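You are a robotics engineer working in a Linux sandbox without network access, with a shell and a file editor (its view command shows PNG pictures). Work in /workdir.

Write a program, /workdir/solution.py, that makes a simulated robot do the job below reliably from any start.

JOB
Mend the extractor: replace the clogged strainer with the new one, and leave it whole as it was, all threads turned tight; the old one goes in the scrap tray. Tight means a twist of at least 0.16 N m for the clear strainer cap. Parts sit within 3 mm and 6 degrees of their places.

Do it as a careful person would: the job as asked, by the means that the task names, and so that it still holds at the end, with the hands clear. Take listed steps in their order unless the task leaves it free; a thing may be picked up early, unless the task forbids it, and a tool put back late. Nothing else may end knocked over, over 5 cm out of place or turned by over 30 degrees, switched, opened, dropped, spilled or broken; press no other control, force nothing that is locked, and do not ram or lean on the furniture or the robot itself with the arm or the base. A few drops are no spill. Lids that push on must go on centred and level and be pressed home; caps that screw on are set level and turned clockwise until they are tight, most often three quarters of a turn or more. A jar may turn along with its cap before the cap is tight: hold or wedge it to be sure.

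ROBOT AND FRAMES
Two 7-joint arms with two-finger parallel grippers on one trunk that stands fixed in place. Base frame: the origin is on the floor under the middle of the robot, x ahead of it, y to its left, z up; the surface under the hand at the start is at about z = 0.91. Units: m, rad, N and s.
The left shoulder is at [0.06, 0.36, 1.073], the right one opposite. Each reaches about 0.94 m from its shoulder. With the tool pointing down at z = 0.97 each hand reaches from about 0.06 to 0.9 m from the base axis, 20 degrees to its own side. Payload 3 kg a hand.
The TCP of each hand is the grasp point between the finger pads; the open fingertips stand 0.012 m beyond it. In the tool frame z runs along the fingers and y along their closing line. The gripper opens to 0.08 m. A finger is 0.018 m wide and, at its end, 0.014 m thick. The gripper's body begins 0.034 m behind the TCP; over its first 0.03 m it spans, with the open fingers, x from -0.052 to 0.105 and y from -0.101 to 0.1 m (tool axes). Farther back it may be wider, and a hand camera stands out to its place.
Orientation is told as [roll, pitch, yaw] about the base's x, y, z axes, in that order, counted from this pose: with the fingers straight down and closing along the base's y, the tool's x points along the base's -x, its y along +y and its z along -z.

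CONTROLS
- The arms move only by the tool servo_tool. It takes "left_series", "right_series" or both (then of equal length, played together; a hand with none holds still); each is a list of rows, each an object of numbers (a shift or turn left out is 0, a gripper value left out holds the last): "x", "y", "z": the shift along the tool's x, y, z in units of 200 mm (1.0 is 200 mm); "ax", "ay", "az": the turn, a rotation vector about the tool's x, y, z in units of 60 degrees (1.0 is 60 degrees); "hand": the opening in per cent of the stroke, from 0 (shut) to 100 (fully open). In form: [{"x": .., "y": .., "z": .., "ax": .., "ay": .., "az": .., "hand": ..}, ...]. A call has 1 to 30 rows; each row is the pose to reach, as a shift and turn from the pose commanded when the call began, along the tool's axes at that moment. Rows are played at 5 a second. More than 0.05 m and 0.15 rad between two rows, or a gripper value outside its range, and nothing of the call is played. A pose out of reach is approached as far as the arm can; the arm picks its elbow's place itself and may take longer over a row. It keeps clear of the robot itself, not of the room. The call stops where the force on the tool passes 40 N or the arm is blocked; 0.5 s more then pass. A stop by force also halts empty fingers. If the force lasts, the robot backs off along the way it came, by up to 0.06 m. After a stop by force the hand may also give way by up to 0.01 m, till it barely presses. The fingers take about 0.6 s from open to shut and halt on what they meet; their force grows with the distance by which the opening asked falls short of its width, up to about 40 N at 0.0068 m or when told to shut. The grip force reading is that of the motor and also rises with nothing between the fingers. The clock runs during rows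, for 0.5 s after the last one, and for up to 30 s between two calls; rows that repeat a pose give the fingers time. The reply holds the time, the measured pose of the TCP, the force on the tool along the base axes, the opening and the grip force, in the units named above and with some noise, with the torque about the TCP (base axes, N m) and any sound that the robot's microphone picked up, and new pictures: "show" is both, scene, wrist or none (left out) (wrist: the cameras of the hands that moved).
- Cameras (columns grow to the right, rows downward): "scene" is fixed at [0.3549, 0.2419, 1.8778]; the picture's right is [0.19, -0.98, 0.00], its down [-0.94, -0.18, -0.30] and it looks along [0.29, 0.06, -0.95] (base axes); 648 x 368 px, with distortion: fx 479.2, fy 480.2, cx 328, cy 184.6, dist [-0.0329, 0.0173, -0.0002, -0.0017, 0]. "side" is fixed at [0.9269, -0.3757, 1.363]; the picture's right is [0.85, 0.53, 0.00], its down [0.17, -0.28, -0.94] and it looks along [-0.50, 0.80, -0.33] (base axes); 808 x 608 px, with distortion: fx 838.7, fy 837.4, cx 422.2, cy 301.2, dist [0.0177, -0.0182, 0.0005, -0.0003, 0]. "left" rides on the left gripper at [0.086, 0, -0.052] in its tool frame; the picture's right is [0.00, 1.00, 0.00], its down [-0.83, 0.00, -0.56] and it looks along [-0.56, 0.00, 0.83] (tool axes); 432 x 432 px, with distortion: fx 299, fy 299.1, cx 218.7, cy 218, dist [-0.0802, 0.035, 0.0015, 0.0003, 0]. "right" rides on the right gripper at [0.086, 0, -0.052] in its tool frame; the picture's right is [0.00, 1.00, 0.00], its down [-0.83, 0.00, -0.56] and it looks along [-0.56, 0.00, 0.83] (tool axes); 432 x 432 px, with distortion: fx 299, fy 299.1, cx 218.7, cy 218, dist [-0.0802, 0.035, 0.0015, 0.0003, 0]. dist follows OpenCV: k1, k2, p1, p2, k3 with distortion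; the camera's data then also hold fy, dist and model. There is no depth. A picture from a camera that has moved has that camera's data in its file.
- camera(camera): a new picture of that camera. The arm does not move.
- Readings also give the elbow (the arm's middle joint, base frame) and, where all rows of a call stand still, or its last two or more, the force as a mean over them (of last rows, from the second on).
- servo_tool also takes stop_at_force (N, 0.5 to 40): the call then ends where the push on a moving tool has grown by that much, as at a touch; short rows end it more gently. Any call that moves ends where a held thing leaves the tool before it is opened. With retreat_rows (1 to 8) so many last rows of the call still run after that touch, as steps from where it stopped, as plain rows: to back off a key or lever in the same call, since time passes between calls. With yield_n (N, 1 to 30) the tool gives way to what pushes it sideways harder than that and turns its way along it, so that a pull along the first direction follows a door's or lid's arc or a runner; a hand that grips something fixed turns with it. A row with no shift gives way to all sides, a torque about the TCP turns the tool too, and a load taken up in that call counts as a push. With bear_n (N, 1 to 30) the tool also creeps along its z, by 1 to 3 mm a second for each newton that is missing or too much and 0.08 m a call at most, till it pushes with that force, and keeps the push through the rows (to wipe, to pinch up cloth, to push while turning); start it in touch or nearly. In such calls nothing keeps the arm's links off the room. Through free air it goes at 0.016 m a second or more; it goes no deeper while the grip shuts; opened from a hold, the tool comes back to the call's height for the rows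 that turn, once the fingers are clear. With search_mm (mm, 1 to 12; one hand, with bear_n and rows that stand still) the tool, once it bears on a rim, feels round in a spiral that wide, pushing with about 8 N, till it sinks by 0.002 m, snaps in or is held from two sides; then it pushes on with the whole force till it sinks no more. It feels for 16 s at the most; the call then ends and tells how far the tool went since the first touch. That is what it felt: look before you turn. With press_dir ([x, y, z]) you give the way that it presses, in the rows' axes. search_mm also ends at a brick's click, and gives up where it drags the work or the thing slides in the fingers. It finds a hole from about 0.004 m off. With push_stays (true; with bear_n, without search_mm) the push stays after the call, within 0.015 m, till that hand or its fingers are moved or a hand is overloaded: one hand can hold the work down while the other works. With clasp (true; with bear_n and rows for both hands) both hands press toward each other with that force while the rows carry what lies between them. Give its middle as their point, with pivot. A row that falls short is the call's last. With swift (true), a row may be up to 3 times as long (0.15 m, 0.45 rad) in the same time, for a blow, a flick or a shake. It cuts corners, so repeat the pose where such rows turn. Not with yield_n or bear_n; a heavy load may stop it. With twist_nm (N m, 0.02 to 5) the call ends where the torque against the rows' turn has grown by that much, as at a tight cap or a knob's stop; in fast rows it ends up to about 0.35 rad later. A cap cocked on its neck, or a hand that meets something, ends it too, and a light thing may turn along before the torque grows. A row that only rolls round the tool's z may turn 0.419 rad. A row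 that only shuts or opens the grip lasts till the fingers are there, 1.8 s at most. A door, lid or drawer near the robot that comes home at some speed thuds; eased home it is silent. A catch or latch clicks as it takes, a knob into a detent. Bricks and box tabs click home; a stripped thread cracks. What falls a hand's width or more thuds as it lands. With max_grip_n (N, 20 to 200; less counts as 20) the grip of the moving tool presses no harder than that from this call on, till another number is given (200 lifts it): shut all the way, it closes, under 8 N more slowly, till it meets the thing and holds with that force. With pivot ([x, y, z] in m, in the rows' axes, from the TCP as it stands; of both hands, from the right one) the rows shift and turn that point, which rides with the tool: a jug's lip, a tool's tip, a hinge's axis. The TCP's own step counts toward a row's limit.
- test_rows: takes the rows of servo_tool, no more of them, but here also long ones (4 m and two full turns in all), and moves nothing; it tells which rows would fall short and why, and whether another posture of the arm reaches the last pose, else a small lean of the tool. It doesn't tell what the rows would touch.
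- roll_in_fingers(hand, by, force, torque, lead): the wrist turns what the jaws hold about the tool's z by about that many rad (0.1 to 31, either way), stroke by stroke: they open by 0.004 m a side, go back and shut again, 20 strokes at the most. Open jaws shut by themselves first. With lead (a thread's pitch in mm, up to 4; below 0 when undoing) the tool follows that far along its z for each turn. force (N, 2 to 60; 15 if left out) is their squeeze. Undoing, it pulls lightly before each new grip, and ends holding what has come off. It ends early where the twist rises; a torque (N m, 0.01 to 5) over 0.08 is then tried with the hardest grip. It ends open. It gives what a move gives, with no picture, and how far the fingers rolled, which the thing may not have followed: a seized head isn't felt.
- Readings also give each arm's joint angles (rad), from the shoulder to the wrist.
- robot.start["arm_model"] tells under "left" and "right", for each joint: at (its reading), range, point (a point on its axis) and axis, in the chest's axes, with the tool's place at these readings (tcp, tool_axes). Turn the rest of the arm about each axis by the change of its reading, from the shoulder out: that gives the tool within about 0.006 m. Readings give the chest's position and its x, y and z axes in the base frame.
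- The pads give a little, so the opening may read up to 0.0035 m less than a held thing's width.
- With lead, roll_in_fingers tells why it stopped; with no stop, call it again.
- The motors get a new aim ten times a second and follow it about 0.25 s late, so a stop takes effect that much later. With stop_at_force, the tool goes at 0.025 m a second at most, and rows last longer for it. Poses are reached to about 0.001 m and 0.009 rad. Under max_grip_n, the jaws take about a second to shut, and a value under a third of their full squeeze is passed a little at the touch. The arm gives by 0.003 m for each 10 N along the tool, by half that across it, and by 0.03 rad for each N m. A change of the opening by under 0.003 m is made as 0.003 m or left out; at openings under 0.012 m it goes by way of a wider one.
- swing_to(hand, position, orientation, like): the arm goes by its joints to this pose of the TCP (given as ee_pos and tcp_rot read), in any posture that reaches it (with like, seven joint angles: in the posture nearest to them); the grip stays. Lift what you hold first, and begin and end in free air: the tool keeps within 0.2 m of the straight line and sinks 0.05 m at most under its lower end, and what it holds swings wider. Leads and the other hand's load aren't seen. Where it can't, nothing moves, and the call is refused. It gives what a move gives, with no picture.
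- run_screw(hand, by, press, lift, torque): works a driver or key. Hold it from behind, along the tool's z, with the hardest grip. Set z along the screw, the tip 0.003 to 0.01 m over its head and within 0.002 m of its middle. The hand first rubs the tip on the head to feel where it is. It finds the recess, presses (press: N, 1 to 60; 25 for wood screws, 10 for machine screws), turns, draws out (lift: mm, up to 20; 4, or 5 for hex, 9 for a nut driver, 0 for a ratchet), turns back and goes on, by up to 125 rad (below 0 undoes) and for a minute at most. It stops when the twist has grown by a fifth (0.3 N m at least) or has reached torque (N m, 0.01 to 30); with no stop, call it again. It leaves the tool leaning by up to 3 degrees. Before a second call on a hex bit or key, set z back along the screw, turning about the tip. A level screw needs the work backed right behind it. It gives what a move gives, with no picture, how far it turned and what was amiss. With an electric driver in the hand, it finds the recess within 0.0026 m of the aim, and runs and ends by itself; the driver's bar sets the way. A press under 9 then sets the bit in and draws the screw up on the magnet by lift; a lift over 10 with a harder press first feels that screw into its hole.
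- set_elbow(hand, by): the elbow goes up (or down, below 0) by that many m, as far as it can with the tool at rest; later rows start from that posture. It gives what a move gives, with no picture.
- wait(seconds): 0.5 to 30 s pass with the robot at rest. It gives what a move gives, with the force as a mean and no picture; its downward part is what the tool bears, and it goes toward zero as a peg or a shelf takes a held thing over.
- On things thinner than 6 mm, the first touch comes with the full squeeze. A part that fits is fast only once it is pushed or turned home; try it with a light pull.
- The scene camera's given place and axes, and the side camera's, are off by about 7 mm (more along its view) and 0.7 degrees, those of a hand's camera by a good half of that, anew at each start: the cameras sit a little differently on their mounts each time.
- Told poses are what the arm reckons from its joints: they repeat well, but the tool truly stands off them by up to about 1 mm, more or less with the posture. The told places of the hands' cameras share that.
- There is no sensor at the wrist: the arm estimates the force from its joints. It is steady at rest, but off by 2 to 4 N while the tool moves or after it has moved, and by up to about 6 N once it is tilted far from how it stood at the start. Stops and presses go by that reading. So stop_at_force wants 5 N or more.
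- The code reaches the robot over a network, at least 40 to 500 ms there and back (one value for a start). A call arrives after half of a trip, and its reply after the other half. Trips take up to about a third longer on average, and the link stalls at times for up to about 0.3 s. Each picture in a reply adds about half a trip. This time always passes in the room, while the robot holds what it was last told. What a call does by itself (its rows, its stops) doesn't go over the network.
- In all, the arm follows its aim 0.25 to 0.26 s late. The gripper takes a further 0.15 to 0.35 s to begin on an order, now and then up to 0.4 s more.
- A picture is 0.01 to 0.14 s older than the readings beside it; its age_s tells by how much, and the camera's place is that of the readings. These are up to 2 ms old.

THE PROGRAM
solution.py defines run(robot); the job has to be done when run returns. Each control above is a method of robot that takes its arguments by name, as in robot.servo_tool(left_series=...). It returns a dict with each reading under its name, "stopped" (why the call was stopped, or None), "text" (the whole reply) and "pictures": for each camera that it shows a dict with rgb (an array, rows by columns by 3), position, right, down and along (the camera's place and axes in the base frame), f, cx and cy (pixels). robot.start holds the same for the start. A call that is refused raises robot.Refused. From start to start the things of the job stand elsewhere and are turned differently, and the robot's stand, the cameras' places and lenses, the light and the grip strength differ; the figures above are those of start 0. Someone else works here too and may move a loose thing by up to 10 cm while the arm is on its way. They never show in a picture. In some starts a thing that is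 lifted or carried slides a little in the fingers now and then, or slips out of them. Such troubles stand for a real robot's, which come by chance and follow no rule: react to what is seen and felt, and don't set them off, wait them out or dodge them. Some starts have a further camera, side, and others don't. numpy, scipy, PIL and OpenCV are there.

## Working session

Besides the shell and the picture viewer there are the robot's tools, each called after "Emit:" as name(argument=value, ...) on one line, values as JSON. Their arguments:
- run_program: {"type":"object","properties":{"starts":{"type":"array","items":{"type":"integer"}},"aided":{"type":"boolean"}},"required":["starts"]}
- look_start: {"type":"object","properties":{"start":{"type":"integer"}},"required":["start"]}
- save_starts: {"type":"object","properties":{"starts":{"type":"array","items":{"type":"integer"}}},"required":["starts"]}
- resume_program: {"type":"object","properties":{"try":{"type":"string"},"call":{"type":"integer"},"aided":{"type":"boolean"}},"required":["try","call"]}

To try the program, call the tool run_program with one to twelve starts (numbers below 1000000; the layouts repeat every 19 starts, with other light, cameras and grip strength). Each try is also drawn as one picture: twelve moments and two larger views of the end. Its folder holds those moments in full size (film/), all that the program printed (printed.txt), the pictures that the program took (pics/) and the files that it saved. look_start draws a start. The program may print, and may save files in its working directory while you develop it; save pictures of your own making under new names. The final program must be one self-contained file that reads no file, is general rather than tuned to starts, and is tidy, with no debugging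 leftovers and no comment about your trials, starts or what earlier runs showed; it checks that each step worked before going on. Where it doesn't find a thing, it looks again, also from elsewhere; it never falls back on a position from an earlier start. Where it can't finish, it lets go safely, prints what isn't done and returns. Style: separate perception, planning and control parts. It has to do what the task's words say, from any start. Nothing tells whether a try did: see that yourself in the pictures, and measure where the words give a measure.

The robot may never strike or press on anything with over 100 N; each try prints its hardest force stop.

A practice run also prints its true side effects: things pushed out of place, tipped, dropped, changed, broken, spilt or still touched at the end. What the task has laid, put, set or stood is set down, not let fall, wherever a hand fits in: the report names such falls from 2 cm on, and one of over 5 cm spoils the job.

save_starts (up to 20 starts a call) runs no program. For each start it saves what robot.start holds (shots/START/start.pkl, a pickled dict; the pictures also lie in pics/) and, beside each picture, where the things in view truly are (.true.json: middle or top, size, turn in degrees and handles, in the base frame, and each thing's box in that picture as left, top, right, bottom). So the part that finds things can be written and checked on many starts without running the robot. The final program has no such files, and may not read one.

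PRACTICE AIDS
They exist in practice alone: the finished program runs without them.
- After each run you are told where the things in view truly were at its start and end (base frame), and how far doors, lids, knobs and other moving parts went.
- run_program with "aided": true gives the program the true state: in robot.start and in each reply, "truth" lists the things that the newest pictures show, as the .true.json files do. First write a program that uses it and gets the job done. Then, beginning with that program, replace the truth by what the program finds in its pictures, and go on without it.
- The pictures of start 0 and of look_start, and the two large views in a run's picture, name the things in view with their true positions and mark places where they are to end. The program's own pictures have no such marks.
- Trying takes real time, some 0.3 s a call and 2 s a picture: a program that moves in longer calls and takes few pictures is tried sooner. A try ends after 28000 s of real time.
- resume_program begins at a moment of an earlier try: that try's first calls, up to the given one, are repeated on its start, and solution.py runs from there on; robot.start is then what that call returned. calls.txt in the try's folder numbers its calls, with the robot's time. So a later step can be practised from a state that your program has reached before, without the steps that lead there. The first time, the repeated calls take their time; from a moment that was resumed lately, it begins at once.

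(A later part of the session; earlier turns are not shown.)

Emit:
run_program(starts=[589,590,591,593,594,595,596,597,598,599])

```text
start 589: the program ran to its end; ended at 672 s after 337 calls; force stops 0; side effects: none; picture: runs/083_start589/film.png
truly, at the start (base frame, m): strainer middle [0.685, 0.184, 0.938], turned 168.0 degrees; clear strainer cap middle [0.68, 0.442, 1.02], turned -90.0 degrees; clogged strainer middle [0.68, 0.442, 1.013], turned -90.0 degrees; scrap top [0.607, 0.327, 0.914], turned 162.0 degrees
truly, at the end (base frame, m): strainer middle [0.681, 0.442, 1.013], turned 168.0 degrees; clear strainer cap middle [0.68, 0.442, 1.02], turned -62.0 degrees; clogged strainer middle [0.606, 0.326, 0.942], turned -107.0 degrees; scrap top [0.607, 0.327, 0.914], turned 162.0 degrees; extractor middle [0.68, 0.485, 0.964], turned -90.0 degrees; scrap tray middle [0.607, 0.327, 0.922], turned 162.0 degrees; kitchen scale tare button middle [0.964, 0.415, 0.929], slid to -0.0 (shut 0.0, open 0.002); medium measuring cylinder middle [1.0, 0.23, 1.01], turned -90.0 degrees; top wide drawer middle [0.721, 0.275, 0.752], slid to 0.0 (shut 0.0, open 0.42); kitchen scale middle [1.05, 0.47, 0.919], turned -90.0 degrees
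truly, parts that move: kitchen scale tare button slides from 0 (shut) to 2 (open) mm: -0 at the start, -0 to -0 on the way, -0 at the end; top wide drawer slides from 0 (shut) to 420 (open) mm: 0 at the start, 0 to 0 on the way, 0 at the end; middle wide drawer slides from 0 (shut) to 420 (open) mm: 0 at the start, 0 to 0 on the way, 0 at the end
Setback: the arm stopped: stopped in row 2 (left hand): the held thing left the tool; the commanded pose is now the measured one.
Setback: the arm stopped: stopped in row 2 (left hand): the held thing left the tool; the commanded pose is now the measured one.
Setback: the arm stopped: stopped in row 2 (left hand): the held thing left the tool; the commanded pose is now the measured one.
The extractor is mended.

start 590: the program ran to its end; ended at 472 s after 233 calls; force stops 0; side effects: none; picture: runs/083_start590/film.png
truly, at the start (base frame, m): strainer middle [0.549, 0.448, 0.938], turned 142.0 degrees; clear strainer cap middle [0.68, 0.392, 1.02], turned -90.0 degrees; clogged strainer middle [0.68, 0.392, 1.013], turned -90.0 degrees; scrap top [0.587, 0.177, 0.914], turned 14.0 degrees; scrap tray middle [0.587, 0.177, 0.922], turned 14.0 degrees
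truly, at the end (base frame, m): strainer middle [0.677, 0.391, 1.013], turned 155.0 degrees; clear strainer cap middle [0.678, 0.391, 1.02], turned -42.0 degrees; clogged strainer middle [0.582, 0.177, 0.942], turned -132.0 degrees; scrap top [0.587, 0.177, 0.914], turned 14.0 degrees; extractor middle [0.679, 0.434, 0.964], turned -91.0 degrees; scrap tray middle [0.587, 0.177, 0.922], turned 14.0 degrees; kitchen scale tare button middle [0.964, 0.365, 0.929], slid to -0.0 (shut 0.0, open 0.002); top wide drawer middle [0.722, 0.225, 0.752], slid to 0.0 (shut 0.0, open 0.42); kitchen scale middle [1.05, 0.42, 0.919], turned -90.0 degrees
truly, parts that move: kitchen scale tare button slides from 0 (shut) to 2 (open) mm: -0 at the start, -0 to -0 on the way, -0 at the end; top wide drawer slides from 0 (shut) to 420 (open) mm: 0 at the start, 0 to 0 on the way, 0 at the end; middle wide drawer slides from 0 (shut) to 420 (open) mm: 0 at the start, 0 to 0 on the way, 0 at the end
The extractor is mended.

start 591: the program ran to its end; ended at 606 s after 247 calls; force stops 0; side effects: none; picture: runs/083_start591/film.png
truly, at the start (base frame, m): strainer middle [0.482, 0.391, 0.938], turned -5.0 degrees; clear strainer cap middle [0.63, 0.392, 1.02], turned -90.0 degrees; clogged strainer middle [0.63, 0.392, 1.013], turned -90.0 degrees; scrap top [0.645, 0.255, 0.914], turned -90.0 degrees; extractor middle [0.63, 0.435, 0.964], turned -90.0 degrees; scrap tray middle [0.645, 0.255, 0.922], turned -90.0 degrees
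truly, at the end (base frame, m): strainer middle [0.629, 0.39, 1.013], turned -5.0 degrees; clear strainer cap middle [0.63, 0.391, 1.02], turned -43.0 degrees; clogged strainer middle [0.643, 0.253, 0.942], turned -91.0 degrees; scrap top [0.645, 0.255, 0.914], turned -90.0 degrees; extractor middle [0.63, 0.434, 0.964], turned -90.0 degrees; scrap tray middle [0.645, 0.255, 0.922], turned -90.0 degrees; medium measuring cylinder middle [0.95, 0.18, 1.01], turned -90.0 degrees; top wide drawer middle [0.672, 0.225, 0.752], slid to 0.0 (shut 0.0, open 0.42); kitchen scale middle [1.0, 0.42, 0.919], turned -90.0 degrees
truly, parts that move: kitchen scale tare button slides from 0 (shut) to 2 (open) mm: -0 at the start, -0 to -0 on the way, -0 at the end; top wide drawer slides from 0 (shut) to 420 (open) mm: 0 at the start, 0 to 0 on the way, 0 at the end; middle wide drawer slides from 0 (shut) to 420 (open) mm: 0 at the start, 0 to 0 on the way, 0 at the end
The extractor is mended.

start 593: the program ran to its end; ended at 496 s after 234 calls; force stops 0; side effects: none; picture: runs/083_start593/film.png
truly, at the start (base frame, m): strainer middle [0.584, 0.279, 0.938], turned 154.0 degrees; clear strainer cap middle [0.73, 0.392, 1.02], turned -90.0 degrees; clogged strainer middle [0.73, 0.392, 1.013], turned -90.0 degrees; scrap top [0.708, 0.274, 0.914], turned -88.0 degrees
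truly, at the end (base frame, m): strainer middle [0.731, 0.391, 1.013], turned 154.0 degrees; clear strainer cap middle [0.73, 0.392, 1.02], turned -38.0 degrees; clogged strainer middle [0.707, 0.273, 0.942], turned -85.0 degrees; scrap top [0.708, 0.274, 0.914], turned -88.0 degrees; extractor middle [0.73, 0.435, 0.964], turned -90.0 degrees; scrap tray middle [0.708, 0.274, 0.922], turned -88.0 degrees; kitchen scale tare button middle [1.014, 0.365, 0.929], slid to -0.0 (shut 0.0, open 0.002); medium measuring cylinder middle [1.05, 0.18, 1.01], turned -90.0 degrees; top wide drawer middle [0.772, 0.225, 0.752], slid to 0.0 (shut 0.0, open 0.42); kitchen scale middle [1.1, 0.42, 0.919], turned -90.0 degrees
truly, parts that move: kitchen scale tare button slides from 0 (shut) to 2 (open) mm: -0 at the start, -0 to -0 on the way, -0 at the end; top wide drawer slides from 0 (shut) to 420 (open) mm: 0 at the start, 0 to 0 on the way, 0 at the end; middle wide drawer slides from 0 (shut) to 420 (open) mm: 0 at the start, 0 to 0 on the way, 0 at the end
The extractor is mended.

start 594: the program ran to its end; ended at 468 s after 232 calls; force stops 0; side effects: none; picture: runs/083_start594/film.png
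truly, at the start (base frame, m): strainer middle [0.602, 0.133, 0.938], turned -169.0 degrees; clear strainer cap middle [0.73, 0.392, 1.02], turned -90.0 degrees; clogged strainer middle [0.73, 0.392, 1.013], turned -90.0 degrees; scrap top [0.706, 0.223, 0.914], turned 16.0 degrees; scrap tray middle [0.706, 0.223, 0.922], turned 16.0 degrees; extractor middle [0.73, 0.435, 0.964], turned -90.0 degrees; dirty beaker middle [0.88, -0.09, 0.946], turned -30.0 degrees
truly, at the end (base frame, m): strainer middle [0.73, 0.392, 1.013], turned -170.0 degrees; clear strainer cap middle [0.729, 0.392, 1.02], turned -39.0 degrees; clogged strainer middle [0.703, 0.222, 0.942], turned -132.0 degrees; scrap top [0.706, 0.223, 0.914], turned 16.0 degrees; extractor middle [0.73, 0.435, 0.964], turned -90.0 degrees; scrap tray middle [0.706, 0.223, 0.922], turned 16.0 degrees; kitchen scale tare button middle [1.014, 0.365, 0.929], slid to -0.0 (shut 0.0, open 0.002); medium measuring cylinder middle [1.05, 0.18, 1.01], turned -90.0 degrees; top wide drawer middle [0.772, 0.225, 0.752], slid to 0.0 (shut 0.0, open 0.42); kitchen scale middle [1.1, 0.42, 0.919], turned -90.0 degrees
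truly, parts that move: kitchen scale tare button slides from 0 (shut) to 2 (open) mm: -0 at the start, -0 to -0 on the way, -0 at the end; top wide drawer slides from 0 (shut) to 420 (open) mm: 0 at the start, 0 to 0 on the way, 0 at the end; middle wide drawer slides from 0 (shut) to 420 (open) mm: 0 at the start, 0 to 0 on the way, 0 at the end
The extractor is mended.

start 595: the program ran to its end; ended at 462 s after 238 calls; force stops 0; side effects: none; picture: runs/083_start595/film.png
truly, at the start (base frame, m): strainer middle [0.568, 0.268, 0.938], turned 11.0 degrees; clear strainer cap middle [0.68, 0.442, 1.02], turned -90.0 degrees; clogged strainer middle [0.68, 0.442, 1.013], turned -90.0 degrees; scrap top [0.67, 0.286, 0.914], turned -141.0 degrees; extractor middle [0.68, 0.485, 0.964], turned -90.0 degrees; scrap tray middle [0.67, 0.286, 0.922], turned -141.0 degrees
truly, at the end (base frame, m): strainer middle [0.68, 0.442, 1.013], turned 17.0 degrees; clear strainer cap middle [0.68, 0.441, 1.02], turned -53.0 degrees; clogged strainer middle [0.666, 0.284, 0.942], turned -131.0 degrees; scrap top [0.67, 0.286, 0.914], turned -141.0 degrees; extractor middle [0.68, 0.484, 0.964], turned -90.0 degrees; scrap tray middle [0.67, 0.286, 0.922], turned -141.0 degrees; kitchen scale tare button middle [0.964, 0.415, 0.929], slid to -0.0 (shut 0.0, open 0.002); medium measuring cylinder middle [1.0, 0.23, 1.01], turned -90.0 degrees; top wide drawer middle [0.722, 0.275, 0.752], slid to 0.0 (shut 0.0, open 0.42); kitchen scale middle [1.05, 0.47, 0.919], turned -90.0 degrees
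truly, parts that move: kitchen scale tare button slides from 0 (shut) to 2 (open) mm: -0 at the start, -0 to -0 on the way, -0 at the end; top wide drawer slides from 0 (shut) to 420 (open) mm: 0 at the start, 0 to 0 on the way, 0 at the end; middle wide drawer slides from 0 (shut) to 420 (open) mm: 0 at the start, 0 to 0 on the way, 0 at the end
The extractor is mended.

start 596: the program ran to its end; ended at 467 s after 230 calls; force stops 0; side effects: none; picture: runs/083_start596/film.png
truly, at the start (base frame, m): strainer middle [0.524, 0.306, 0.938], turned -30.0 degrees; clear strainer cap middle [0.63, 0.392, 1.02], turned -90.0 degrees; clogged strainer middle [0.63, 0.392, 1.013], turned -90.0 degrees; scrap top [0.645, 0.255, 0.914], turned -90.0 degrees
truly, at the end (base frame, m): strainer middle [0.631, 0.392, 1.013], turned -24.0 degrees; clear strainer cap middle [0.63, 0.392, 1.02], turned -37.0 degrees; clogged strainer middle [0.643, 0.252, 0.942], turned -85.0 degrees; scrap top [0.645, 0.255, 0.914], turned -90.0 degrees; extractor middle [0.63, 0.435, 0.964], turned -90.0 degrees; scrap tray middle [0.645, 0.255, 0.922], turned -90.0 degrees; kitchen scale tare button middle [0.914, 0.365, 0.929], slid to -0.0 (shut 0.0, open 0.002); medium measuring cylinder middle [0.95, 0.18, 1.01], turned -90.0 degrees; top wide drawer middle [0.671, 0.225, 0.752], slid to 0.0 (shut 0.0, open 0.42); kitchen scale middle [1.0, 0.42, 0.919], turned -90.0 degrees
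truly, parts that move: kitchen scale tare button slides from 0 (shut) to 2 (open) mm: -0 at the start, -0 to -0 on the way, -0 at the end; middle wide drawer slides from 0 (shut) to 420 (open) mm: 0 at the start, 0 to 0 on the way, 0 at the end; top wide drawer slides from 0 (shut) to 420 (open) mm: 0 at the start, 0 to 0 on the way, 0 at the end
The extractor is mended.

start 597: the program ran to its end; ended at 548 s after 246 calls; force stops 0; side effects: none; picture: runs/083_start597/film.png
truly, at the start (base frame, m): strainer middle [0.628, 0.35, 0.938], turned -93.0 degrees; clear strainer cap middle [0.73, 0.392, 1.02], turned -90.0 degrees; clogged strainer middle [0.73, 0.392, 1.013], turned -90.0 degrees; scrap top [0.669, 0.19, 0.914], turned -44.0 degrees; scrap tray middle [0.669, 0.19, 0.922], turned -44.0 degrees
truly, at the end (base frame, m): strainer middle [0.731, 0.391, 1.013], turned -92.0 degrees; clear strainer cap middle [0.73, 0.392, 1.02], turned 111.0 degrees; clogged strainer middle [0.668, 0.191, 0.942], turned -131.0 degrees; scrap top [0.669, 0.19, 0.914], turned -44.0 degrees; extractor middle [0.73, 0.435, 0.964], turned -90.0 degrees; scrap tray middle [0.669, 0.19, 0.922], turned -44.0 degrees; kitchen scale tare button middle [1.014, 0.365, 0.929], slid to -0.0 (shut 0.0, open 0.002); medium measuring cylinder middle [1.05, 0.18, 1.01], turned -90.0 degrees; top wide drawer middle [0.771, 0.225, 0.752], slid to 0.0 (shut 0.0, open 0.42); kitchen scale middle [1.1, 0.42, 0.919], turned -90.0 degrees
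truly, parts that move: kitchen scale tare button slides from 0 (shut) to 2 (open) mm: -0 at the start, -0 to -0 on the way, -0 at the end; top wide drawer slides from 0 (shut) to 420 (open) mm: 0 at the start, 0 to 0 on the way, 0 at the end; middle wide drawer slides from 0 (shut) to 420 (open) mm: 0 at the start, 0 to 0 on the way, 0 at the end
The extractor is mended.

start 598: the program ran to its end; ended at 575 s after 289 calls; force stops 0; side effects: none; picture: runs/083_start598/film.png
truly, at the start (base frame, m): strainer middle [0.563, 0.304, 0.938], turned -124.0 degrees; clear strainer cap middle [0.68, 0.442, 1.02], turned -90.0 degrees; clogged strainer middle [0.68, 0.442, 1.013], turned -90.0 degrees; scrap top [0.661, 0.31, 0.914], turned -105.0 degrees; extractor middle [0.68, 0.485, 0.964], turned -90.0 degrees; scrap tray middle [0.661, 0.31, 0.922], turned -105.0 degrees
truly, at the end (base frame, m): strainer middle [0.681, 0.441, 1.013], turned -125.0 degrees; clear strainer cap middle [0.68, 0.442, 1.02], turned -43.0 degrees; clogged strainer middle [0.661, 0.306, 0.942], turned -91.0 degrees; scrap top [0.661, 0.31, 0.914], turned -105.0 degrees; extractor middle [0.681, 0.485, 0.964], turned -90.0 degrees; scrap tray middle [0.661, 0.31, 0.922], turned -105.0 degrees; kitchen scale tare button middle [0.964, 0.415, 0.929], slid to -0.0 (shut 0.0, open 0.002); medium measuring cylinder middle [1.0, 0.23, 1.01], turned -90.0 degrees; top wide drawer middle [0.722, 0.275, 0.752], slid to 0.0 (shut 0.0, open 0.42); kitchen scale middle [1.05, 0.47, 0.919], turned -90.0 degrees
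truly, parts that move: kitchen scale tare button slides from 0 (shut) to 2 (open) mm: -0 at the start, -0 to -0 on the way, -0 at the end; top wide drawer slides from 0 (shut) to 420 (open) mm: 0 at the start, 0 to 0 on the way, 0 at the end; middle wide drawer slides from 0 (shut) to 420 (open) mm: 0 at the start, 0 to 0 on the way, 0 at the end
The extractor is mended.

start 599: the program ran to its end; ended at 538 s after 270 calls; force stops 0; side effects: none; picture: runs/083_start599/film.png
truly, at the start (base frame, m): strainer middle [0.515, 0.299, 0.938], turned -125.0 degrees; clear strainer cap middle [0.63, 0.442, 1.02], turned -90.0 degrees; clogged strainer middle [0.63, 0.442, 1.013], turned -90.0 degrees; scrap top [0.645, 0.305, 0.914], turned -90.0 degrees; dirty beaker middle [0.78, -0.04, 0.946], turned -30.0 degrees
truly, at the end (base frame, m): strainer middle [0.629, 0.442, 1.013], turned -141.0 degrees; clear strainer cap middle [0.63, 0.441, 1.02], turned -39.0 degrees; clogged strainer middle [0.641, 0.305, 0.942], turned -91.0 degrees; scrap top [0.645, 0.305, 0.914], turned -90.0 degrees; extractor middle [0.63, 0.484, 0.964], turned -90.0 degrees; scrap tray middle [0.645, 0.305, 0.922], turned -90.0 degrees; kitchen scale tare button middle [0.914, 0.415, 0.929], slid to -0.0 (shut 0.0, open 0.002); medium measuring cylinder middle [0.95, 0.23, 1.01], turned -90.0 degrees; top wide drawer middle [0.671, 0.275, 0.752], slid to 0.0 (shut 0.0, open 0.42); kitchen scale middle [1.0, 0.47, 0.919], turned -90.0 degrees
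truly, parts that move: kitchen scale tare button slides from 0 (shut) to 2 (open) mm: -0 at the start, -0 to -0 on the way, -0 at the end; top wide drawer slides from 0 (shut) to 420 (open) mm: 0 at the start, 0 to 0 on the way, 0 at the end; middle wide drawer slides from 0 (shut) to 420 (open) mm: 0 at the start, 0 to 0 on the way, 0 at the end
Setback: the arm stopped: stopped in row 6 (left hand): the held thing left the tool; the commanded pose is now the measured one.
The extractor is mended.
```

```bash
cd /workdir && cmp solution.py dev/sol_080.py && echo "final build in place"; for d in runs/080_* runs/081_* runs/083_*; do n=$(grep -c "left the tool\|slipped" $d/printed.txt); m=$(grep -c "not where it was" $d/printed.txt); [ "$n$m" != "00" ] && echo "$d slips $n notwhere $m"; done; grep -l "mended" runs/08[013]_*/printed.txt | wc -l; grep -hiE "blocked|leant|force" runs/08[013]_*/printed.txt | head
```

```text
final build in place
runs/080_start576 slips 1 notwhere 0
runs/081_start583 slips 0 notwhere 1
runs/081_start584 slips 1 notwhere 0
runs/081_start586 slips 1 notwhere 0
runs/081_start587 slips 0 notwhere 1
runs/081_start630 slips 0 notwhere 1
runs/083_start589 slips 3 notwhere 0
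runs/083_start599 slips 1 notwhere 0
29
```

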